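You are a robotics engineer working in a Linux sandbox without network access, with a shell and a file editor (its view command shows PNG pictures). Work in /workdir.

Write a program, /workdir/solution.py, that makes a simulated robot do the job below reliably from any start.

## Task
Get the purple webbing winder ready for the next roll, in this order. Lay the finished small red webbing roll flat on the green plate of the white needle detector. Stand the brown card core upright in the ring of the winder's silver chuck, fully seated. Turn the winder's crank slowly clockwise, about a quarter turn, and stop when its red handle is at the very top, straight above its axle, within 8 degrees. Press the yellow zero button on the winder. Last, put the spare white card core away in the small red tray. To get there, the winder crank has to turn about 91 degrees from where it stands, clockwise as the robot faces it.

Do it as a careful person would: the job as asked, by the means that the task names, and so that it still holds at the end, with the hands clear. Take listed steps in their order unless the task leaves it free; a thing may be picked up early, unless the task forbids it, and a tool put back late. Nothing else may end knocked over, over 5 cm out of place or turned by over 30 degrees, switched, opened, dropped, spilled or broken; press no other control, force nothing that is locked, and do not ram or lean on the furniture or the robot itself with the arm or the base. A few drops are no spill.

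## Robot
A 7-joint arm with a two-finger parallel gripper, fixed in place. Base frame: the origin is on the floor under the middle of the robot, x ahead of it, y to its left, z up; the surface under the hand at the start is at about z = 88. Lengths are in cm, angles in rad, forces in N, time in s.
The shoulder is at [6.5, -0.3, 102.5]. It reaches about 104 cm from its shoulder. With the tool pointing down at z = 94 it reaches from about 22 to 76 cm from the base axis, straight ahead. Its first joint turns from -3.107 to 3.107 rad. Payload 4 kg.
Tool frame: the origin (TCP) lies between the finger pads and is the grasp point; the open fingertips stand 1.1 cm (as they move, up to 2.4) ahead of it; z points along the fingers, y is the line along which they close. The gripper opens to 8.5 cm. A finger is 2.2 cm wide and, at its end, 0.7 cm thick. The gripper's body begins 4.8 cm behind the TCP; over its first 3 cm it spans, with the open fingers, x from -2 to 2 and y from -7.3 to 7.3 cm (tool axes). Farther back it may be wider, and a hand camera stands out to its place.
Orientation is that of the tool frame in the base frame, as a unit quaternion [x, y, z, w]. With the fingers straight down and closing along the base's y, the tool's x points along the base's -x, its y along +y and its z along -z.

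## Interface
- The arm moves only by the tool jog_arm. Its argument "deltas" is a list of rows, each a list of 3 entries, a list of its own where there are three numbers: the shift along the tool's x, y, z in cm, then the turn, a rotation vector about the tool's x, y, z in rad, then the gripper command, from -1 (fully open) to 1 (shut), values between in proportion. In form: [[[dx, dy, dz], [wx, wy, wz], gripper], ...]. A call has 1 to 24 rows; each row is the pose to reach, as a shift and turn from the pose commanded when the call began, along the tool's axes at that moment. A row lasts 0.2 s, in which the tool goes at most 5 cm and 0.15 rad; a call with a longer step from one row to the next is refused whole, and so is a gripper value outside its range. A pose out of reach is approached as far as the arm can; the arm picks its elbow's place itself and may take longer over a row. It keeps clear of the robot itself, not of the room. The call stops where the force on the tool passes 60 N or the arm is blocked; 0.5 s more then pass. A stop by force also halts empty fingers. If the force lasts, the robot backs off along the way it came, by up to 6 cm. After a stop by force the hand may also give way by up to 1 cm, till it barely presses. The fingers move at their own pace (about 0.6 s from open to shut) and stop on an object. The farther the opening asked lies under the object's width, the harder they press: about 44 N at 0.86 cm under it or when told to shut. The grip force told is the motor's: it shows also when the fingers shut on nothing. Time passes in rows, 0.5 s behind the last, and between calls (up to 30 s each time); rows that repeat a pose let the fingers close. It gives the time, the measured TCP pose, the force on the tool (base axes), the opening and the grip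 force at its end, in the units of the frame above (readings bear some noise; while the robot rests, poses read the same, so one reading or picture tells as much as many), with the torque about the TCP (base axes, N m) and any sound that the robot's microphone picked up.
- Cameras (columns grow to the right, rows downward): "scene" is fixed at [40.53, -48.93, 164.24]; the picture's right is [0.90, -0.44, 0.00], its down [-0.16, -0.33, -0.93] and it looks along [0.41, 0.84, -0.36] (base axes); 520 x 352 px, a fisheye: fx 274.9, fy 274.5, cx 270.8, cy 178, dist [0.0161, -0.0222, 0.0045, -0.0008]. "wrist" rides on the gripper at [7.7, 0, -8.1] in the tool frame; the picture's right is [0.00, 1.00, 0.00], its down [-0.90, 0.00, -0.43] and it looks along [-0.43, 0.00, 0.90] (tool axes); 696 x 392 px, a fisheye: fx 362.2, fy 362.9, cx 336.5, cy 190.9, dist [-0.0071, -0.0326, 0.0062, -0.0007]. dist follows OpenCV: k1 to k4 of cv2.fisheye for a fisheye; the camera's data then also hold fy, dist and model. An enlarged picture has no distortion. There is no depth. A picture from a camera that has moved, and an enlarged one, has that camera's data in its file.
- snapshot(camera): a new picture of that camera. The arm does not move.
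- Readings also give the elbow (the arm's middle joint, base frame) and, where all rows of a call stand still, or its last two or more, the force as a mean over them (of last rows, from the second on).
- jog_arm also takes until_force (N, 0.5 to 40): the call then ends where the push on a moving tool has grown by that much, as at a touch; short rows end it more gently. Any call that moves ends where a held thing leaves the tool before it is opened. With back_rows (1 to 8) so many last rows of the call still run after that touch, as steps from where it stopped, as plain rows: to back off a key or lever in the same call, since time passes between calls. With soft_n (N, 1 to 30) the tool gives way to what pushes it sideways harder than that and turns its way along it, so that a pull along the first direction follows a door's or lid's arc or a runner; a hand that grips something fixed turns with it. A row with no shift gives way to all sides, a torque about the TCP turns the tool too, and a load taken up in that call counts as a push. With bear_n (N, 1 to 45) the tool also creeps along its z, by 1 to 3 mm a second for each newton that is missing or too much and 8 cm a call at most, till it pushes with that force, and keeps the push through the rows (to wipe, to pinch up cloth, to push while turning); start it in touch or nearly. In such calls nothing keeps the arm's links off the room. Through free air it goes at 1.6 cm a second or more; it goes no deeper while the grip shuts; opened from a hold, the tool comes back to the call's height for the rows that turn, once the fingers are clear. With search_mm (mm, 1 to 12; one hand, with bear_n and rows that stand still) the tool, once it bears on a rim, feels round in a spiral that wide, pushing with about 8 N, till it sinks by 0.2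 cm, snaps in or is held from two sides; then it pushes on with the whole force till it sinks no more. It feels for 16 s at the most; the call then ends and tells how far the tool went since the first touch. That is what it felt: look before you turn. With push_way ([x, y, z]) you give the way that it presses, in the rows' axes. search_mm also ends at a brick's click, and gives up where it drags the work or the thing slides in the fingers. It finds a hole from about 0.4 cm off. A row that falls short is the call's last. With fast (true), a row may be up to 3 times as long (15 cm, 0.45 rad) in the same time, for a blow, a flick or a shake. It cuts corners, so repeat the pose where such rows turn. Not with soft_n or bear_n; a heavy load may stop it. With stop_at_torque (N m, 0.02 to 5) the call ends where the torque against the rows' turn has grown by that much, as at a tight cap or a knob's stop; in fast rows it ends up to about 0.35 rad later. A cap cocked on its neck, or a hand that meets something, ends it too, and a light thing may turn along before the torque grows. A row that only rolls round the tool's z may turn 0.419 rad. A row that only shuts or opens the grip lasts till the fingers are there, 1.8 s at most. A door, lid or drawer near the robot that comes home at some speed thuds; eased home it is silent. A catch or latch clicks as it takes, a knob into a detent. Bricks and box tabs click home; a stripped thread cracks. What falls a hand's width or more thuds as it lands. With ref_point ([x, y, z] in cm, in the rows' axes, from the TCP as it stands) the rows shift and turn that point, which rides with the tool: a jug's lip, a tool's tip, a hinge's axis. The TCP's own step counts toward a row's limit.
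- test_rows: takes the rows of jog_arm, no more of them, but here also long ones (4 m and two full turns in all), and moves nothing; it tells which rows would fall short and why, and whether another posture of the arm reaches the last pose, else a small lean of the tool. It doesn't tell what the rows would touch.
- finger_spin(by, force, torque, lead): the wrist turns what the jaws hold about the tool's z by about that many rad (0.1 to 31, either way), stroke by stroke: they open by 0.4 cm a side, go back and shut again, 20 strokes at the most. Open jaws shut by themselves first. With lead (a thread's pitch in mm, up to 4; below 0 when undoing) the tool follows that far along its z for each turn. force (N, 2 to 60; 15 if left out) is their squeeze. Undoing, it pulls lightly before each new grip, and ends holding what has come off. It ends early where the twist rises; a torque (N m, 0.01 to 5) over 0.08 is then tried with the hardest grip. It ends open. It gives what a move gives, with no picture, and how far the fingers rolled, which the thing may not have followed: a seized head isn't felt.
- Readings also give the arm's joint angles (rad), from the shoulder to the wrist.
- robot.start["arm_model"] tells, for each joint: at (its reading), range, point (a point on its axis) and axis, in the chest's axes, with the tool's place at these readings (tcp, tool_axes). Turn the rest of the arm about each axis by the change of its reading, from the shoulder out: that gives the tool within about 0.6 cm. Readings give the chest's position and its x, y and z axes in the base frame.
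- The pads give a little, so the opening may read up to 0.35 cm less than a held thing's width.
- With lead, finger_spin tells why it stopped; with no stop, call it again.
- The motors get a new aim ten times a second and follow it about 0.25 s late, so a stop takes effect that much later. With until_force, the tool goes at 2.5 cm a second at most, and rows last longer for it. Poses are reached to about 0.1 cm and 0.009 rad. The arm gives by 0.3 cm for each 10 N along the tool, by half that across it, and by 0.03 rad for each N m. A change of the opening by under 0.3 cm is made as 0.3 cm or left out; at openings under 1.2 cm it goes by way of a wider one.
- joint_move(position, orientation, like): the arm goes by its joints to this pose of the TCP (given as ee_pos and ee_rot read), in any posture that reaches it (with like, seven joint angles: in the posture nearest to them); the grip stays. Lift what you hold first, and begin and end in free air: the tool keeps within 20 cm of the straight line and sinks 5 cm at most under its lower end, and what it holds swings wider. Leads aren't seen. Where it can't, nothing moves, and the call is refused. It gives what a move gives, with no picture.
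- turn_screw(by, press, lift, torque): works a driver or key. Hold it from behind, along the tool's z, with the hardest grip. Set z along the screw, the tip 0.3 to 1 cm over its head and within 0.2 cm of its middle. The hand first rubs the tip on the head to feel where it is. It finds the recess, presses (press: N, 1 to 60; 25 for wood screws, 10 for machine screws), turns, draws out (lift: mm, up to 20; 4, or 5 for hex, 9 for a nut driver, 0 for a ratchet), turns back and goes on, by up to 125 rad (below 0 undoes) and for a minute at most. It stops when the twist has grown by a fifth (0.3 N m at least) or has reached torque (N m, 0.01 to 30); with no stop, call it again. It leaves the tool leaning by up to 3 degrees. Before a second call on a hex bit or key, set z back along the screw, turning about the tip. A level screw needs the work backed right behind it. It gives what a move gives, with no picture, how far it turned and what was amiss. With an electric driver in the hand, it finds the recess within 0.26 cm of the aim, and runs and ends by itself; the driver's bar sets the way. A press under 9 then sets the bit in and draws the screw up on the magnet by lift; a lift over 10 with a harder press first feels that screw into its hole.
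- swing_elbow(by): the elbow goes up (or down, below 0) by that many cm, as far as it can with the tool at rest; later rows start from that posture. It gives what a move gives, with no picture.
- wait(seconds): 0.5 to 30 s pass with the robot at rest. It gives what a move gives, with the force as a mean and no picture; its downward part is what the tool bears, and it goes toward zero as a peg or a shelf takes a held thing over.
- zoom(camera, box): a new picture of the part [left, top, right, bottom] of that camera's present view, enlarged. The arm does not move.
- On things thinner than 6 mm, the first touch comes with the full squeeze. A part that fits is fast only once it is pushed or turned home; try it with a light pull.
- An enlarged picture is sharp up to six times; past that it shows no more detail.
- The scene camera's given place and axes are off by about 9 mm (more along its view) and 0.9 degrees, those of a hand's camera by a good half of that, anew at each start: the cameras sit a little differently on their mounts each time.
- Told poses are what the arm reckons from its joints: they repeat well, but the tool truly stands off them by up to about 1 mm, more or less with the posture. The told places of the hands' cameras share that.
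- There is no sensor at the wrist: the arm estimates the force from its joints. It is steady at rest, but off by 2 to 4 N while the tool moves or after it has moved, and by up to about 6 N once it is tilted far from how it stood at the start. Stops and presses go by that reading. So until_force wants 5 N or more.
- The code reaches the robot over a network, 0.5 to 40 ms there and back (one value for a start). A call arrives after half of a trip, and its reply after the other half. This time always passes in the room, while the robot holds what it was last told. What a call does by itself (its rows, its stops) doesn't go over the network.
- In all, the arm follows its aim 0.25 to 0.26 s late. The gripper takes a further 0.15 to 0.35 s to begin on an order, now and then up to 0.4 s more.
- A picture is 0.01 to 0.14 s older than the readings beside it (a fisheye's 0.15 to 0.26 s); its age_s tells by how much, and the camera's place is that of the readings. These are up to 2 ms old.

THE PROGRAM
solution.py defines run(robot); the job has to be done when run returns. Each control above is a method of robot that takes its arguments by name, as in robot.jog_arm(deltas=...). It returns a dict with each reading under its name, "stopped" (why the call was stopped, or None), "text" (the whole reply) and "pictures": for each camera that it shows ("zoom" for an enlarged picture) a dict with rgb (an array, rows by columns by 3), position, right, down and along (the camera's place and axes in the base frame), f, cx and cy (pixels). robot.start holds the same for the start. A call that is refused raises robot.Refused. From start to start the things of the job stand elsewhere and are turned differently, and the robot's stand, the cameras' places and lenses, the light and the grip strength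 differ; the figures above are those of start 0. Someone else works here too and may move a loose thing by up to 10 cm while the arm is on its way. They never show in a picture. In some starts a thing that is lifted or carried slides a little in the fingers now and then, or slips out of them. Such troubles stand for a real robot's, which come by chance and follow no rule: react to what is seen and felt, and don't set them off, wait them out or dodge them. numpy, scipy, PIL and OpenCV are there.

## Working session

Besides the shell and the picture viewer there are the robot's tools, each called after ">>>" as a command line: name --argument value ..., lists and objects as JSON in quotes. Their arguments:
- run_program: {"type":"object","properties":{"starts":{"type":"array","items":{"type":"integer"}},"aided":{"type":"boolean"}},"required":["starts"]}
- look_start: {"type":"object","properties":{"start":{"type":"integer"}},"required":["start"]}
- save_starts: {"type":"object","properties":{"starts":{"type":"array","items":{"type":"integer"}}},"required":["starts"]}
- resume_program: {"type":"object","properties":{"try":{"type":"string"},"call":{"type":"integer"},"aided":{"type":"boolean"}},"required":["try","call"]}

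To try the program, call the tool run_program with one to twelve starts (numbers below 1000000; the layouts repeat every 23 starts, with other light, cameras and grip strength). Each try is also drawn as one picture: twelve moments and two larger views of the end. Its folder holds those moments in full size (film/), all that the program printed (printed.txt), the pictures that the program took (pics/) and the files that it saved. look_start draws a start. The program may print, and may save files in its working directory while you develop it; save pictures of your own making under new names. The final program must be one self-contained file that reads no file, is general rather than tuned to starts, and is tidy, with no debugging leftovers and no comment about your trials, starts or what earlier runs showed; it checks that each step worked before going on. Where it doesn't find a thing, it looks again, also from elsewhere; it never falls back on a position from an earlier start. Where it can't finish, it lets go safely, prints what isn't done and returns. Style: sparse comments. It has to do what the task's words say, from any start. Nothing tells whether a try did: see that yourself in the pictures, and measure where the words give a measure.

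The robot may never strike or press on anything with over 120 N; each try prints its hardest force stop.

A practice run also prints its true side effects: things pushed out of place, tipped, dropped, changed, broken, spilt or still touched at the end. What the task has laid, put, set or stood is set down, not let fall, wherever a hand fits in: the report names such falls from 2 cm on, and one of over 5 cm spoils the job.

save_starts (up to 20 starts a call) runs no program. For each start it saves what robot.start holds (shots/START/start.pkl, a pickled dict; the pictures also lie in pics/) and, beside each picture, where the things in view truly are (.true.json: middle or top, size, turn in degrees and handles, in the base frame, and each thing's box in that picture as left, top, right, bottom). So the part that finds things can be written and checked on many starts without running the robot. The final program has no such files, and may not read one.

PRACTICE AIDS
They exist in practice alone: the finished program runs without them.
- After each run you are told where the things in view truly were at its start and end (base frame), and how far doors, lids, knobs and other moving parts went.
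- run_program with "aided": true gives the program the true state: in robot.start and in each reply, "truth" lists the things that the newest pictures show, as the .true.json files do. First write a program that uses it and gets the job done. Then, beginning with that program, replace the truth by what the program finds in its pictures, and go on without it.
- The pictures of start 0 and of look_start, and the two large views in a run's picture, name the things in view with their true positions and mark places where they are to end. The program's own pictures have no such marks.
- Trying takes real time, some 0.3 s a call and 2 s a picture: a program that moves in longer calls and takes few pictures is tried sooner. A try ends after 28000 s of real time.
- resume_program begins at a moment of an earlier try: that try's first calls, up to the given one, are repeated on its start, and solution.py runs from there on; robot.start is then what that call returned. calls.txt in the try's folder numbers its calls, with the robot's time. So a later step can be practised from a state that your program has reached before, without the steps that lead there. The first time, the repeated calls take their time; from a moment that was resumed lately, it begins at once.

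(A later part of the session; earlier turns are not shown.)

>>> run_program --starts '[820013,820014,820015,820016,820017,820018,820019,820020,820021,820022,820023,937412]'

```text
start 820013: the program ran to its end; ended at 251 s after 131 calls; force stops 0; side effects: none; picture: runs/043_start820013/film.png
truly, at the start (base frame, cm): small webbing roll middle [50.8, 27.0, 101.8], turned 179.0 degrees; needle detector plate top [66.8, -18.0, 94.3], turned -90.0 degrees; card core middle [32.9, 40.5, 90.7], turned 65.0 degrees; winder chuck top [50.8, 27.0, 99.4], turned -1.0 degrees; winder crank middle [39.1, 31.0, 97.4], turned to 88.9 degrees (shut 0.0, open 360.0); webbing winder zero button middle [65.8, 27.0, 104.5], slid to -0.0 (shut 0.0, open 0.4); card core middle [24.3, 41.4, 90.7], turned 86.0 degrees; red tray middle [42.2, -12.6, 90.7], turned -167.0 degrees; winder chuck middle [50.8, 27.0, 99.5], turned to 88.9 degrees (shut 0.0, open 360.0)
truly, at the end (base frame, cm): small webbing roll middle [64.6, -17.8, 95.5], turned 134.0 degrees; needle detector plate top [66.8, -18.0, 94.3], turned -90.0 degrees; card core middle [50.7, 26.8, 102.1], turned 123.0 degrees; winder chuck top [50.8, 27.0, 99.4], turned 89.0 degrees; winder crank middle [39.1, 27.1, 101.5], turned to 178.6 degrees (shut 0.0, open 360.0); webbing winder zero button middle [65.8, 27.0, 104.5], slid to -0.0 (shut 0.0, open 0.4); card core middle [42.2, -12.6, 91.1], turned -17.0 degrees; red tray middle [42.2, -12.6, 90.7], turned -167.0 degrees; winder chuck middle [50.8, 27.0, 99.5], turned to 178.6 degrees (shut 0.0, open 360.0)
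truly, parts that move: winder crank turns from 0 (shut) to 360 (open) degrees: 88.9 at the start, 87.6 to 178.6 on the way, 178.6 at the end; webbing winder zero button slides from 0 (shut) to 4 (open) mm: -0 at the start, -0 to 4 on the way, -0 at the end; winder chuck turns from 0 (shut) to 360 (open) degrees: 88.9 at the start, 87.6 to 178.6 on the way, 178.6 at the end; counting scale sample button slides from 0 (shut) to 4 (open) mm: -0 at the start, -0 to -0 on the way, -0 at the end; sample size dial turns from 0 (shut) to 140 (open) degrees: 0 at the start, 0 to 0 on the way, 0 at the end; winder chuck turns from 0 (shut) to 360 (open) degrees: 88.9 at the start, 88.8 to 178.6 on the way, 178.6 at the end; detector gain dial turns from 0 (shut) to 140 (open) degrees: 0 at the start, 0 to 0 on the way, 0 at the end; needle detector power switch turns from 0 (shut) to 90 (open) degrees: 0 at the start, 0 to 0 on the way, 0 at the end

start 820014: the program ran to its end; ended at 252 s after 126 calls; force stops 0; side effects: none; picture: runs/043_start820014/film.png
truly, at the start (base frame, cm): small webbing roll middle [60.8, 27.0, 101.8], turned 179.0 degrees; needle detector plate top [76.8, -18.0, 94.3], turned -90.0 degrees; card core middle [55.0, 56.7, 90.7], turned -28.0 degrees; winder chuck top [60.8, 27.0, 99.4], turned -1.0 degrees; winder crank middle [49.1, 31.0, 97.4], turned to 88.9 degrees (shut 0.0, open 360.0); webbing winder zero button middle [75.8, 27.0, 104.5], slid to -0.0 (shut 0.0, open 0.4); card core middle [49.5, 47.6, 90.7], turned 40.0 degrees; red tray middle [41.8, 22.0, 90.7], turned 109.0 degrees; winder chuck middle [60.8, 27.0, 99.5], turned to 88.9 degrees (shut 0.0, open 360.0)
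truly, at the end (base frame, cm): small webbing roll middle [72.6, -17.7, 95.5], turned -165.0 degrees; needle detector plate top [76.8, -18.0, 94.3], turned -90.0 degrees; card core middle [60.7, 27.0, 102.1], turned 52.0 degrees; winder chuck top [60.8, 27.0, 99.4], turned 89.0 degrees; winder crank middle [49.1, 27.0, 101.5], turned to 179.3 degrees (shut 0.0, open 360.0); webbing winder zero button middle [75.8, 27.0, 104.5], slid to -0.0 (shut 0.0, open 0.4); card core middle [41.6, 22.1, 91.1], turned 6.0 degrees; red tray middle [41.8, 22.0, 90.7], turned 109.0 degrees; winder chuck middle [60.8, 27.0, 99.5], turned to 179.3 degrees (shut 0.0, open 360.0)
truly, parts that move: winder crank turns from 0 (shut) to 360 (open) degrees: 88.9 at the start, 88 to 179.3 on the way, 179.3 at the end; webbing winder zero button slides from 0 (shut) to 4 (open) mm: -0 at the start, -0 to 4 on the way, -0 at the end; winder chuck turns from 0 (shut) to 360 (open) degrees: 88.9 at the start, 88 to 179.3 on the way, 179.3 at the end; counting scale sample button slides from 0 (shut) to 4 (open) mm: -0 at the start, -0 to -0 on the way, -0 at the end; detector gain dial turns from 0 (shut) to 140 (open) degrees: 0 at the start, 0 to 0 on the way, 0 at the end; needle detector power switch turns from 0 (shut) to 90 (open) degrees: 0 at the start, 0 to 0 on the way, 0 at the end; sample size dial turns from 0 (shut) to 140 (open) degrees: 0 at the start, 0 to 0 on the way, 0 at the end; supply platter turns from 0 (shut) to 360 (open) degrees: -0 at the start, -71 to -0 on the way, -71 at the end

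start 820015: the program ran to its end; ended at 263 s after 129 calls; force stops 0; side effects: none; picture: runs/043_start820015/film.png
truly, at the start (base frame, cm): small webbing roll middle [60.8, 32.0, 101.8], turned 179.0 degrees; needle detector plate top [76.8, -13.0, 94.3], turned -90.0 degrees; card core middle [32.4, 54.0, 90.7], turned -167.0 degrees; winder chuck top [60.8, 32.0, 99.4], turned -1.0 degrees; winder crank middle [49.1, 36.0, 97.4], turned to 88.9 degrees (shut 0.0, open 360.0); webbing winder zero button middle [75.8, 32.0, 104.5], slid to -0.0 (shut 0.0, open 0.4); card core middle [42.9, 48.9, 90.7], turned -19.0 degrees; red tray middle [44.2, 13.0, 90.7], turned -172.0 degrees; winder chuck middle [60.8, 32.0, 99.5], turned to 88.9 degrees (shut 0.0, open 360.0); detector test card middle [51.9, -34.0, 88.4], turned -90.0 degrees
truly, at the end (base frame, cm): small webbing roll middle [74.6, -13.0, 95.5], turned 89.0 degrees; needle detector plate top [76.8, -13.0, 94.3], turned -90.0 degrees; card core middle [61.2, 32.0, 102.1], turned -133.0 degrees; winder chuck top [60.8, 32.0, 99.4], turned 91.0 degrees; winder crank middle [49.1, 31.9, 101.5], turned to 181.1 degrees (shut 0.0, open 360.0); webbing winder zero button middle [75.8, 32.0, 104.5], slid to -0.0 (shut 0.0, open 0.4); card core middle [44.2, 13.0, 91.1], turned -4.0 degrees; red tray middle [44.2, 13.0, 90.7], turned -172.0 degrees; winder chuck middle [60.8, 32.0, 99.5], turned to 181.1 degrees (shut 0.0, open 360.0)
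truly, parts that move: winder crank turns from 0 (shut) to 360 (open) degrees: 88.9 at the start, 88.6 to 181.1 on the way, 181.1 at the end; webbing winder zero button slides from 0 (shut) to 4 (open) mm: -0 at the start, -0 to 4 on the way, -0 at the end; winder chuck turns from 0 (shut) to 360 (open) degrees: 88.9 at the start, 88.6 to 181.1 on the way, 181.1 at the end; counting scale sample button slides from 0 (shut) to 4 (open) mm: -0 at the start, -0 to -0 on the way, -0 at the end; detector gain dial turns from 0 (shut) to 140 (open) degrees: 0 at the start, 0 to 0 on the way, 0 at the end; needle detector power switch turns from 0 (shut) to 90 (open) degrees: 0 at the start, 0 to 0 on the way, 0 at the end; supply platter turns from 0 (shut) to 360 (open) degrees: -0 at the start, -71.8 to -0 on the way, -71.8 at the end; sample size dial turns from 0 (shut) to 140 (open) degrees: 0 at the start, 0 to 0 on the way, 0 at the end

start 820016: the program ran to its end; ended at 256 s after 135 calls; force stops 0; side effects: none; picture: runs/043_start820016/film.png
truly, at the start (base frame, cm): small webbing roll middle [55.8, 27.0, 101.8], turned 179.0 degrees; needle detector plate top [71.8, -18.0, 94.3], turned -90.0 degrees; card core middle [43.0, 26.8, 90.7], turned 132.0 degrees; winder chuck top [55.8, 27.0, 99.4], turned -1.0 degrees; winder crank middle [44.1, 31.0, 97.4], turned to 88.9 degrees (shut 0.0, open 360.0); webbing winder zero button middle [70.8, 27.0, 104.5], slid to -0.0 (shut 0.0, open 0.4); card core middle [30.3, 44.5, 90.7], turned -67.0 degrees; red tray middle [39.0, -13.4, 90.7], turned 168.0 degrees; winder chuck middle [55.8, 27.0, 99.5], turned to 88.9 degrees (shut 0.0, open 360.0)
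truly, at the end (base frame, cm): small webbing roll middle [69.6, -18.1, 95.5], turned 134.0 degrees; needle detector plate top [71.8, -18.0, 94.3], turned -90.0 degrees; card core middle [56.0, 27.2, 102.1], turned -129.0 degrees; winder chuck top [55.8, 27.0, 99.4], turned 95.0 degrees; winder crank middle [44.1, 26.6, 101.5], turned to 185.3 degrees (shut 0.0, open 360.0); webbing winder zero button middle [70.8, 27.0, 104.5], slid to -0.0 (shut 0.0, open 0.4); card core middle [39.0, -13.5, 91.1], turned 158.0 degrees; red tray middle [39.0, -13.4, 90.7], turned 168.0 degrees; winder chuck middle [55.8, 27.0, 99.5], turned to 185.3 degrees (shut 0.0, open 360.0)
truly, parts that move: winder crank turns from 0 (shut) to 360 (open) degrees: 88.9 at the start, 88.7 to 185.3 on the way, 185.3 at the end; webbing winder zero button slides from 0 (shut) to 4 (open) mm: -0 at the start, -0 to 4 on the way, -0 at the end; winder chuck turns from 0 (shut) to 360 (open) degrees: 88.9 at the start, 88.7 to 185.3 on the way, 185.3 at the end; counting scale sample button slides from 0 (shut) to 4 (open) mm: -0 at the start, -0 to -0 on the way, -0 at the end; detector gain dial turns from 0 (shut) to 140 (open) degrees: 0 at the start, 0 to 0 on the way, 0 at the end; needle detector power switch turns from 0 (shut) to 90 (open) degrees: 0 at the start, 0 to 0 on the way, 0 at the end; sample size dial turns from 0 (shut) to 140 (open) degrees: 0 at the start, 0 to 0 on the way, 0 at the end; supply platter turns from 0 (shut) to 360 (open) degrees: -0 at the start, -74.4 to -0 on the way, -74.4 at the end

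start 820017: the program ran to its end; ended at 375 s after 205 calls; force stops 0; side effects: none; picture: runs/043_start820017/film.png
truly, at the start (base frame, cm): small webbing roll middle [50.8, 27.0, 101.8], turned 179.0 degrees; needle detector plate top [66.8, -18.0, 94.3], turned -90.0 degrees; card core middle [23.4, 47.7, 90.7], turned 90.0 degrees; winder chuck top [50.8, 27.0, 99.4], turned -1.0 degrees; winder crank middle [39.1, 31.0, 97.4], turned to 88.9 degrees (shut 0.0, open 360.0); webbing winder zero button middle [65.8, 27.0, 104.5], slid to -0.0 (shut 0.0, open 0.4); card core middle [36.4, 22.7, 90.7], turned 140.0 degrees; red tray middle [29.4, 0.4, 90.7], turned -159.0 degrees; winder chuck middle [50.8, 27.0, 99.5], turned to 88.9 degrees (shut 0.0, open 360.0)
truly, at the end (base frame, cm): small webbing roll middle [64.6, -18.1, 95.5], turned 140.0 degrees; needle detector plate top [66.8, -18.0, 94.3], turned -90.0 degrees; card core middle [51.0, 27.1, 102.1], turned 137.0 degrees; winder chuck top [50.8, 27.0, 99.4], turned 89.0 degrees; winder crank middle [39.1, 27.1, 101.5], turned to 179.0 degrees (shut 0.0, open 360.0); webbing winder zero button middle [65.8, 27.0, 104.5], slid to -0.0 (shut 0.0, open 0.4); card core middle [29.2, 0.3, 91.1], turned 56.0 degrees; red tray middle [29.4, 0.4, 90.7], turned -159.0 degrees; winder chuck middle [50.8, 27.0, 99.5], turned to 179.0 degrees (shut 0.0, open 360.0)
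truly, parts that move: winder crank turns from 0 (shut) to 360 (open) degrees: 88.9 at the start, 88 to 179 on the way, 179 at the end; webbing winder zero button slides from 0 (shut) to 4 (open) mm: -0 at the start, -0 to 4 on the way, -0 at the end; winder chuck turns from 0 (shut) to 360 (open) degrees: 88.9 at the start, 88 to 179 on the way, 179 at the end; counting scale sample button slides from 0 (shut) to 4 (open) mm: -0 at the start, -0 to -0 on the way, -0 at the end; winder chuck turns from 0 (shut) to 360 (open) degrees: 88.9 at the start, 88.8 to 179 on the way, 179 at the end; detector gain dial turns from 0 (shut) to 140 (open) degrees: 0 at the start, 0 to 0 on the way, 0 at the end; needle detector power switch turns from 0 (shut) to 90 (open) degrees: 0 at the start, 0 to 0 on the way, 0 at the end; sample size dial turns from 0 (shut) to 140 (open) degrees: 0 at the start, 0 to 0 on the way, 0 at the end
Trying again: the red roll slipped out of the fingers.
Trying again: the fingers missed the brown core.
Trying again: the white core slipped out of the fingers.

start 820018: the program ran to its end; ended at 347 s after 190 calls; force stops 0; side effects: none; picture: runs/043_start820018/film.png
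truly, at the start (base frame, cm): small webbing roll middle [50.8, 22.0, 101.8], turned 179.0 degrees; needle detector plate top [66.8, -23.0, 94.3], turned -90.0 degrees; card core middle [29.2, 40.8, 90.7], turned 87.0 degrees; winder chuck top [50.8, 22.0, 99.4], turned -1.0 degrees; winder crank middle [39.1, 26.0, 97.4], turned to 88.9 degrees (shut 0.0, open 360.0); webbing winder zero button middle [65.8, 22.0, 104.5], slid to -0.0 (shut 0.0, open 0.4); card core middle [25.3, 28.5, 90.7], turned -179.0 degrees; red tray middle [44.2, -17.9, 90.7], turned 97.0 degrees; winder chuck middle [50.8, 22.0, 99.5], turned to 88.9 degrees (shut 0.0, open 360.0)
truly, at the end (base frame, cm): small webbing roll middle [64.6, -22.7, 95.5], turned 135.0 degrees; needle detector plate top [66.8, -23.0, 94.3], turned -90.0 degrees; card core middle [50.9, 22.0, 102.1], turned 139.0 degrees; winder chuck top [50.8, 22.0, 99.4], turned 92.0 degrees; winder crank middle [39.1, 21.8, 101.5], turned to 182.3 degrees (shut 0.0, open 360.0); webbing winder zero button middle [65.8, 22.0, 104.5], slid to -0.0 (shut 0.0, open 0.4); card core middle [44.0, -18.0, 91.1], turned 122.0 degrees; red tray middle [44.2, -17.9, 90.7], turned 97.0 degrees; winder chuck middle [50.8, 22.0, 99.5], turned to 182.3 degrees (shut 0.0, open 360.0)
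truly, parts that move: winder crank turns from 0 (shut) to 360 (open) degrees: 88.9 at the start, 88.8 to 182.3 on the way, 182.3 at the end; webbing winder zero button slides from 0 (shut) to 4 (open) mm: -0 at the start, -0 to 4 on the way, -0 at the end; winder chuck turns from 0 (shut) to 360 (open) degrees: 88.9 at the start, 88.8 to 182.3 on the way, 182.3 at the end; counting scale sample button slides from 0 (shut) to 4 (open) mm: -0 at the start, -0 to -0 on the way, -0 at the end; sample size dial turns from 0 (shut) to 140 (open) degrees: 0 at the start, 0 to 0 on the way, 0 at the end; detector gain dial turns from 0 (shut) to 140 (open) degrees: 0 at the start, 0 to 0 on the way, 0 at the end; needle detector power switch turns from 0 (shut) to 90 (open) degrees: 0 at the start, 0 to 0 on the way, 0 at the end; supply platter turns from 0 (shut) to 360 (open) degrees: -0 at the start, -72.7 to -0 on the way, -72.7 at the end
Trying again: the fingers missed the brown core.
Trying again: the white core slipped out of the fingers.

start 820019: the program ran to its end; ended at 254 s after 131 calls; force stops 0; side effects: none; picture: runs/043_start820019/film.png
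truly, at the start (base frame, cm): small webbing roll middle [55.8, 27.0, 101.8], turned 179.0 degrees; needle detector plate top [71.8, -18.0, 94.3], turned -90.0 degrees; card core middle [39.4, 30.4, 90.7], turned 159.0 degrees; winder chuck top [55.8, 27.0, 99.4], turned -1.0 degrees; winder crank middle [44.1, 31.0, 97.4], turned to 88.9 degrees (shut 0.0, open 360.0); card core middle [38.0, 44.0, 90.7], turned -85.0 degrees; red tray middle [37.9, -23.1, 90.7], turned -11.0 degrees; winder chuck middle [55.8, 27.0, 99.5], turned to 88.9 degrees (shut 0.0, open 360.0)
truly, at the end (base frame, cm): small webbing roll middle [69.5, -17.8, 95.5], turned 134.0 degrees; needle detector plate top [71.8, -18.0, 94.3], turned -90.0 degrees; card core middle [55.7, 26.8, 102.1], turned -132.0 degrees; winder chuck top [55.8, 27.0, 99.4], turned 89.0 degrees; winder crank middle [44.1, 27.1, 101.5], turned to 179.1 degrees (shut 0.0, open 360.0); webbing winder zero button middle [70.8, 27.0, 104.5], slid to -0.0 (shut 0.0, open 0.4); card core middle [37.9, -23.2, 91.1], turned 141.0 degrees; red tray middle [37.9, -23.1, 90.7], turned -12.0 degrees; winder chuck middle [55.8, 27.0, 99.5], turned to 179.1 degrees (shut 0.0, open 360.0)
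truly, parts that move: winder crank turns from 0 (shut) to 360 (open) degrees: 88.9 at the start, 87.7 to 179.1 on the way, 179.1 at the end; winder chuck turns from 0 (shut) to 360 (open) degrees: 88.9 at the start, 87.7 to 179.1 on the way, 179.1 at the end; webbing winder zero button slides from 0 (shut) to 4 (open) mm: -0 at the start, -0 to 4 on the way, -0 at the end; counting scale sample button slides from 0 (shut) to 4 (open) mm: -0 at the start, -0 to -0 on the way, -0 at the end; detector gain dial turns from 0 (shut) to 140 (open) degrees: 0 at the start, 0 to 0 on the way, 0 at the end; needle detector power switch turns from 0 (shut) to 90 (open) degrees: 0 at the start, 0 to 0 on the way, 0 at the end; sample size dial turns from 0 (shut) to 140 (open) degrees: 0 at the start, 0 to 0 on the way, 0 at the end; supply platter turns from 0 (shut) to 360 (open) degrees: -0 at the start, -71.1 to -0 on the way, -71.1 at the end

start 820020: the program ran to its end; ended at 299 s after 161 calls; force stops 0; side effects: none; picture: runs/043_start820020/film.png
truly, at the start (base frame, cm): small webbing roll middle [60.8, 22.0, 101.8], turned 179.0 degrees; needle detector plate top [76.8, -23.0, 94.3], turned -90.0 degrees; card core middle [33.2, 39.5, 90.7], turned -131.0 degrees; winder chuck top [60.8, 22.0, 99.4], turned -1.0 degrees; winder crank middle [49.1, 26.0, 97.4], turned to 88.9 degrees (shut 0.0, open 360.0); webbing winder zero button middle [75.8, 22.0, 104.5], slid to -0.0 (shut 0.0, open 0.4); card core middle [54.4, 40.8, 90.7], turned -68.0 degrees; red tray middle [43.8, -22.5, 90.7], turned -113.0 degrees
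truly, at the end (base frame, cm): small webbing roll middle [70.7, -23.0, 95.5], turned -180.0 degrees; needle detector plate top [76.8, -23.0, 94.3], turned -90.0 degrees; card core middle [60.8, 21.9, 102.1], turned -71.0 degrees; winder chuck top [60.8, 22.0, 99.4], turned 91.0 degrees; winder crank middle [49.1, 21.9, 101.5], turned to 181.5 degrees (shut 0.0, open 360.0); webbing winder zero button middle [75.8, 22.0, 104.5], slid to -0.0 (shut 0.0, open 0.4); card core middle [43.9, -22.6, 91.1], turned -156.0 degrees; red tray middle [43.8, -22.5, 90.7], turned -113.0 degrees; winder chuck middle [60.8, 22.0, 99.5], turned to 181.5 degrees (shut 0.0, open 360.0)
truly, parts that move: winder crank turns from 0 (shut) to 360 (open) degrees: 88.9 at the start, 88.6 to 181.5 on the way, 181.5 at the end; webbing winder zero button slides from 0 (shut) to 4 (open) mm: -0 at the start, -0 to 4 on the way, -0 at the end; winder chuck turns from 0 (shut) to 360 (open) degrees: 88.9 at the start, 88.6 to 181.5 on the way, 181.5 at the end; counting scale sample button slides from 0 (shut) to 4 (open) mm: -0 at the start, -0 to -0 on the way, -0 at the end; sample size dial turns from 0 (shut) to 140 (open) degrees: 0 at the start, 0 to 0 on the way, 0 at the end; detector gain dial turns from 0 (shut) to 140 (open) degrees: 0 at the start, 0 to 0 on the way, 0 at the end; needle detector power switch turns from 0 (shut) to 90 (open) degrees: 0 at the start, 0 to 0 on the way, 0 at the end; supply platter turns from 0 (shut) to 360 (open) degrees: -0 at the start, -71.9 to -0 on the way, -71.9 at the end
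Trying again: the white core slipped out of the fingers.

start 820021: the program ran to its end; ended at 258 s after 128 calls; force stops 0; side effects: none; picture: runs/043_start820021/film.png
truly, at the start (base frame, cm): small webbing roll middle [55.8, 32.0, 101.8], turned 179.0 degrees; needle detector plate top [71.8, -13.0, 94.3], turned -90.0 degrees; card core middle [47.6, 53.9, 90.7], turned 170.0 degrees; winder chuck top [55.8, 32.0, 99.4], turned -1.0 degrees; winder crank middle [44.1, 36.0, 97.4], turned to 88.9 degrees (shut 0.0, open 360.0); webbing winder zero button middle [70.8, 32.0, 104.5], slid to -0.0 (shut 0.0, open 0.4); card core middle [28.5, 48.0, 90.7], turned -151.0 degrees; red tray middle [35.3, 6.0, 90.7], turned -60.0 degrees; winder chuck middle [55.8, 32.0, 99.5], turned to 88.9 degrees (shut 0.0, open 360.0)
truly, at the end (base frame, cm): small webbing roll middle [69.8, -12.9, 95.5], turned 135.0 degrees; needle detector plate top [71.8, -13.0, 94.3], turned -90.0 degrees; card core middle [56.0, 32.2, 102.1], turned -96.0 degrees; winder chuck top [55.8, 32.0, 99.4], turned 93.0 degrees; winder crank middle [44.1, 31.8, 101.5], turned to 183.1 degrees (shut 0.0, open 360.0); webbing winder zero button middle [70.8, 32.0, 104.5], slid to -0.0 (shut 0.0, open 0.4); card core middle [35.4, 5.8, 91.1], turned 148.0 degrees; red tray middle [35.3, 6.0, 90.7], turned -60.0 degrees; winder chuck middle [55.8, 32.0, 99.5], turned to 183.1 degrees (shut 0.0, open 360.0)
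truly, parts that move: winder crank turns from 0 (shut) to 360 (open) degrees: 88.9 at the start, 88.8 to 183.1 on the way, 183.1 at the end; webbing winder zero button slides from 0 (shut) to 4 (open) mm: -0 at the start, -0 to 4 on the way, -0 at the end; winder chuck turns from 0 (shut) to 360 (open) degrees: 88.9 at the start, 88.8 to 183.1 on the way, 183.1 at the end; counting scale sample button slides from 0 (shut) to 4 (open) mm: -0 at the start, -0 to -0 on the way, -0 at the end; detector gain dial turns from 0 (shut) to 140 (open) degrees: 0 at the start, 0 to 0 on the way, 0 at the end; needle detector power switch turns from 0 (shut) to 90 (open) degrees: 0 at the start, 0 to 0 on the way, 0 at the end; sample size dial turns from 0 (shut) to 140 (open) degrees: 0 at the start, 0 to 0 on the way, 0 at the end; supply platter turns from 0 (shut) to 360 (open) degrees: -0 at the start, -73.6 to -0 on the way, -73.6 at the end

start 820022: the program ran to its end; ended at 249 s after 126 calls; force stops 0; side effects: none; picture: runs/043_start820022/film.png
truly, at the start (base frame, cm): small webbing roll middle [50.8, 27.0, 101.8], turned 179.0 degrees; needle detector plate top [66.8, -18.0, 94.3], turned -90.0 degrees; card core middle [28.4, 52.7, 90.7], turned 38.0 degrees; winder chuck top [50.8, 27.0, 99.4], turned -1.0 degrees; winder crank middle [39.1, 31.0, 97.4], turned to 88.9 degrees (shut 0.0, open 360.0); webbing winder zero button middle [65.8, 27.0, 104.5], slid to -0.0 (shut 0.0, open 0.4); card core middle [30.9, 32.2, 90.7], turned 166.0 degrees; red tray middle [38.4, -6.2, 90.7], turned -131.0 degrees; winder chuck middle [50.8, 27.0, 99.5], turned to 88.9 degrees (shut 0.0, open 360.0)
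truly, at the end (base frame, cm): small webbing roll middle [64.7, -17.9, 95.5], turned 133.0 degrees; needle detector plate top [66.8, -18.0, 94.3], turned -90.0 degrees; card core middle [51.0, 27.0, 102.1], turned 89.0 degrees; winder chuck top [50.8, 27.0, 99.4], turned 93.0 degrees; winder crank middle [39.1, 26.8, 101.5], turned to 183.2 degrees (shut 0.0, open 360.0); webbing winder zero button middle [65.8, 27.0, 104.5], slid to -0.0 (shut 0.0, open 0.4); card core middle [38.3, -6.1, 91.1], turned 75.0 degrees; red tray middle [38.4, -6.2, 90.7], turned -131.0 degrees; winder chuck middle [50.8, 27.0, 99.5], turned to 183.2 degrees (shut 0.0, open 360.0)
truly, parts that move: winder crank turns from 0 (shut) to 360 (open) degrees: 88.9 at the start, 88.8 to 183.2 on the way, 183.2 at the end; webbing winder zero button slides from 0 (shut) to 4 (open) mm: -0 at the start, -0 to 4 on the way, -0 at the end; winder chuck turns from 0 (shut) to 360 (open) degrees: 88.9 at the start, 88.8 to 183.2 on the way, 183.2 at the end; counting scale sample button slides from 0 (shut) to 4 (open) mm: -0 at the start, -0 to -0 on the way, -0 at the end; detector gain dial turns from 0 (shut) to 140 (open) degrees: 0 at the start, 0 to 0 on the way, 0 at the end; needle detector power switch turns from 0 (shut) to 90 (open) degrees: 0 at the start, 0 to 0 on the way, 0 at the end; sample size dial turns from 0 (shut) to 140 (open) degrees: 0 at the start, 0 to 0 on the way, 0 at the end; supply platter turns from 0 (shut) to 360 (open) degrees: -0 at the start, -73.4 to -0 on the way, -73.4 at the end

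start 820023: the program ran to its end; ended at 255 s after 130 calls; force stops 0; side effects: none; picture: runs/043_start820023/film.png
truly, at the start (base frame, cm): small webbing roll middle [50.8, 27.0, 101.8], turned 179.0 degrees; needle detector plate top [66.8, -18.0, 94.3], turned -90.0 degrees; card core middle [34.9, 46.8, 90.7], turned 138.0 degrees; winder chuck top [50.8, 27.0, 99.4], turned -1.0 degrees; winder crank middle [39.1, 31.0, 97.4], turned to 88.9 degrees (shut 0.0, open 360.0); card core middle [58.0, 42.8, 90.7], turned 51.0 degrees; red tray middle [32.6, -1.3, 90.7], turned -124.0 degrees; winder chuck middle [50.8, 27.0, 99.5], turned to 88.9 degrees (shut 0.0, open 360.0)
truly, at the end (base frame, cm): small webbing roll middle [64.6, -17.8, 95.5], turned 136.0 degrees; needle detector plate top [66.8, -18.0, 94.3], turned -90.0 degrees; card core middle [50.7, 26.8, 102.1], turned -159.0 degrees; winder chuck top [50.8, 27.0, 99.4], turned 91.0 degrees; winder crank middle [39.1, 26.9, 101.5], turned to 181.1 degrees (shut 0.0, open 360.0); webbing winder zero button middle [65.8, 27.0, 104.5], slid to -0.0 (shut 0.0, open 0.4); card core middle [32.7, -1.4, 91.1], turned -8.0 degrees; red tray middle [32.6, -1.3, 90.7], turned -124.0 degrees; winder chuck middle [50.8, 27.0, 99.5], turned to 181.1 degrees (shut 0.0, open 360.0)
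truly, parts that move: winder crank turns from 0 (shut) to 360 (open) degrees: 88.9 at the start, 88.8 to 181.1 on the way, 181.1 at the end; winder chuck turns from 0 (shut) to 360 (open) degrees: 88.9 at the start, 88.8 to 181.1 on the way, 181.1 at the end; webbing winder zero button slides from 0 (shut) to 4 (open) mm: -0 at the start, -0 to 4 on the way, -0 at the end; counting scale sample button slides from 0 (shut) to 4 (open) mm: -0 at the start, -0 to -0 on the way, -0 at the end; detector gain dial turns from 0 (shut) to 140 (open) degrees: 0 at the start, 0 to 0 on the way, 0 at the end; needle detector power switch turns from 0 (shut) to 90 (open) degrees: 0 at the start, 0 to 0 on the way, 0 at the end; sample size dial turns from 0 (shut) to 140 (open) degrees: 0 at the start, 0 to 0 on the way, 0 at the end; supply platter turns from 0 (shut) to 360 (open) degrees: -0 at the start, -71.4 to -0 on the way, -71.4 at the end

start 937412: the program ran to its end; ended at 244 s after 126 calls; force stops 0; side effects: none; picture: runs/043_start937412/film.png
truly, at the start (base frame, cm): small webbing roll middle [60.8, 22.0, 101.8], turned 179.0 degrees; needle detector plate top [76.8, -23.0, 94.3], turned -90.0 degrees; card core middle [33.2, 39.5, 90.7], turned -131.0 degrees; winder chuck top [60.8, 22.0, 99.4], turned -1.0 degrees; winder crank middle [49.1, 26.0, 97.4], turned to 88.9 degrees (shut 0.0, open 360.0); webbing winder zero button middle [75.8, 22.0, 104.5], slid to -0.0 (shut 0.0, open 0.4); card core middle [54.4, 40.8, 90.7], turned -68.0 degrees; red tray middle [43.8, -22.5, 90.7], turned -113.0 degrees
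truly, at the end (base frame, cm): small webbing roll middle [70.5, -22.7, 95.5], turned 179.0 degrees; needle detector plate top [76.8, -23.0, 94.3], turned -90.0 degrees; card core middle [60.8, 22.0, 102.1], turned -90.0 degrees; winder chuck top [60.8, 22.0, 99.4], turned 87.0 degrees; winder crank middle [49.1, 22.2, 101.5], turned to 177.4 degrees (shut 0.0, open 360.0); webbing winder zero button middle [75.8, 22.0, 104.5], slid to -0.0 (shut 0.0, open 0.4); card core middle [43.6, -22.3, 91.1], turned -141.0 degrees; red tray middle [43.8, -22.5, 90.7], turned -113.0 degrees; winder chuck middle [60.8, 22.0, 99.5], turned to 177.4 degrees (shut 0.0, open 360.0)
truly, parts that move: winder crank turns from 0 (shut) to 360 (open) degrees: 88.9 at the start, 87.9 to 177.4 on the way, 177.4 at the end; webbing winder zero button slides from 0 (shut) to 4 (open) mm: -0 at the start, -0 to 4 on the way, -0 at the end; winder chuck turns from 0 (shut) to 360 (open) degrees: 88.9 at the start, 87.9 to 177.4 on the way, 177.4 at the end; counting scale sample button slides from 0 (shut) to 4 (open) mm: -0 at the start, -0 to -0 on the way, -0 at the end; sample size dial turns from 0 (shut) to 140 (open) degrees: 0 at the start, 0 to 0 on the way, 0 at the end; detector gain dial turns from 0 (shut) to 140 (open) degrees: 0 at the start, 0 to 0 on the way, 0 at the end; needle detector power switch turns from 0 (shut) to 90 (open) degrees: 0 at the start, 0 to 0 on the way, 0 at the end; supply platter turns from 0 (shut) to 360 (open) degrees: -0 at the start, -69.3 to -0 on the way, -69.3 at the end
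```

```bash
cd /workdir
python - <<'E'
import glob,cv2,numpy as np
rows=[]
for run,a,b in (('043_start820017',14,19),('043_start820018',10,15)):
    fs=sorted(glob.glob(f'/workdir/runs/{run}/pics/*_wrist.png'),key=lambda f:int(f.split('/')[-1].split('_')[0]))
    ims=[]
    for f in fs[a:b]:
        im=cv2.resize(cv2.imread(f),(348,196),interpolation=cv2.INTER_AREA); cv2.putText(im,run[-6:]+' '+f.split('/')[-1][:-10],(5,18),0,.6,(0,255,0),2); ims.append(im)
    rows.append(np.hstack(ims))
cv2.imwrite('/workdir/v/g.png',np.vstack(rows))
E
cmp <(cat src/*.py) solution.py && echo same; cmp solution.py runs/043_start937412/solution.py && echo as-run; grep -n "open(\|pickle\|truth\|import os" solution.py; grep -n '#' solution.py | cut -c1-150
```

```text
same
as-run
30:# The winder's own frame lies on the bench under the chuck, with x toward the zero button.
53:HANDLE_LAG = 1.0  # the pads give, so the handle trails the hand
201:    glare = np.interp(val, (0.85, 1), (1, 0.65))  # it washes colours out
601:    # the roll's face does not stand out against its side, so only its outline counts
648:    # a core's outer rim is left out of the wide search: from afar it is easily taken for the inner one
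908:        self.follow([self.pose])  # a picture is older than its readings, so the arm has to be at rest
1408:        # slowly at first, so that a thing that clings to a finger slides off
```

View /workdir/v/g.png

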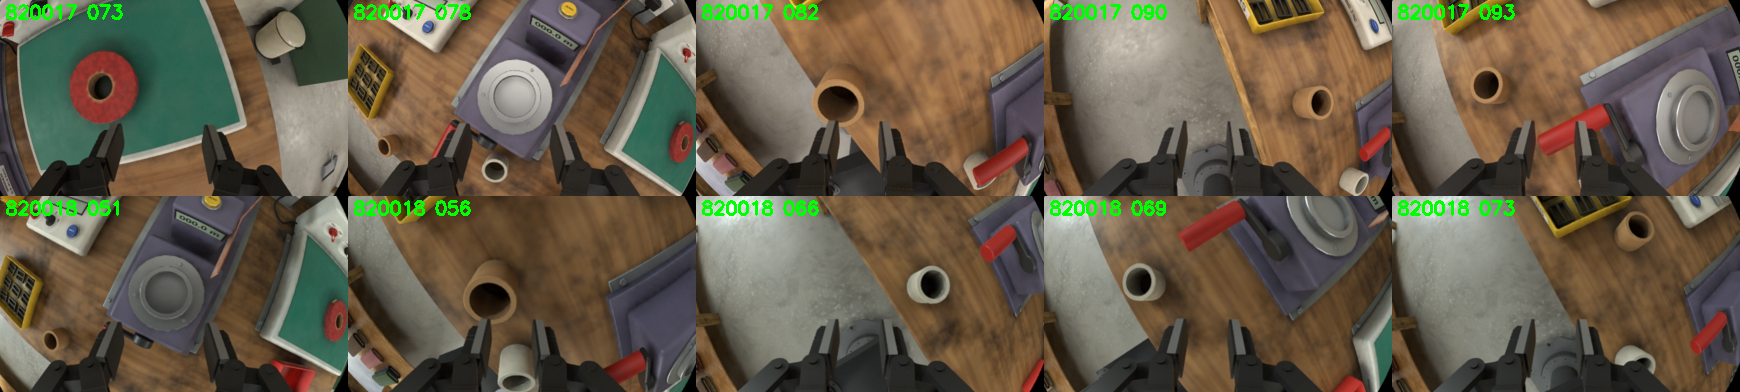

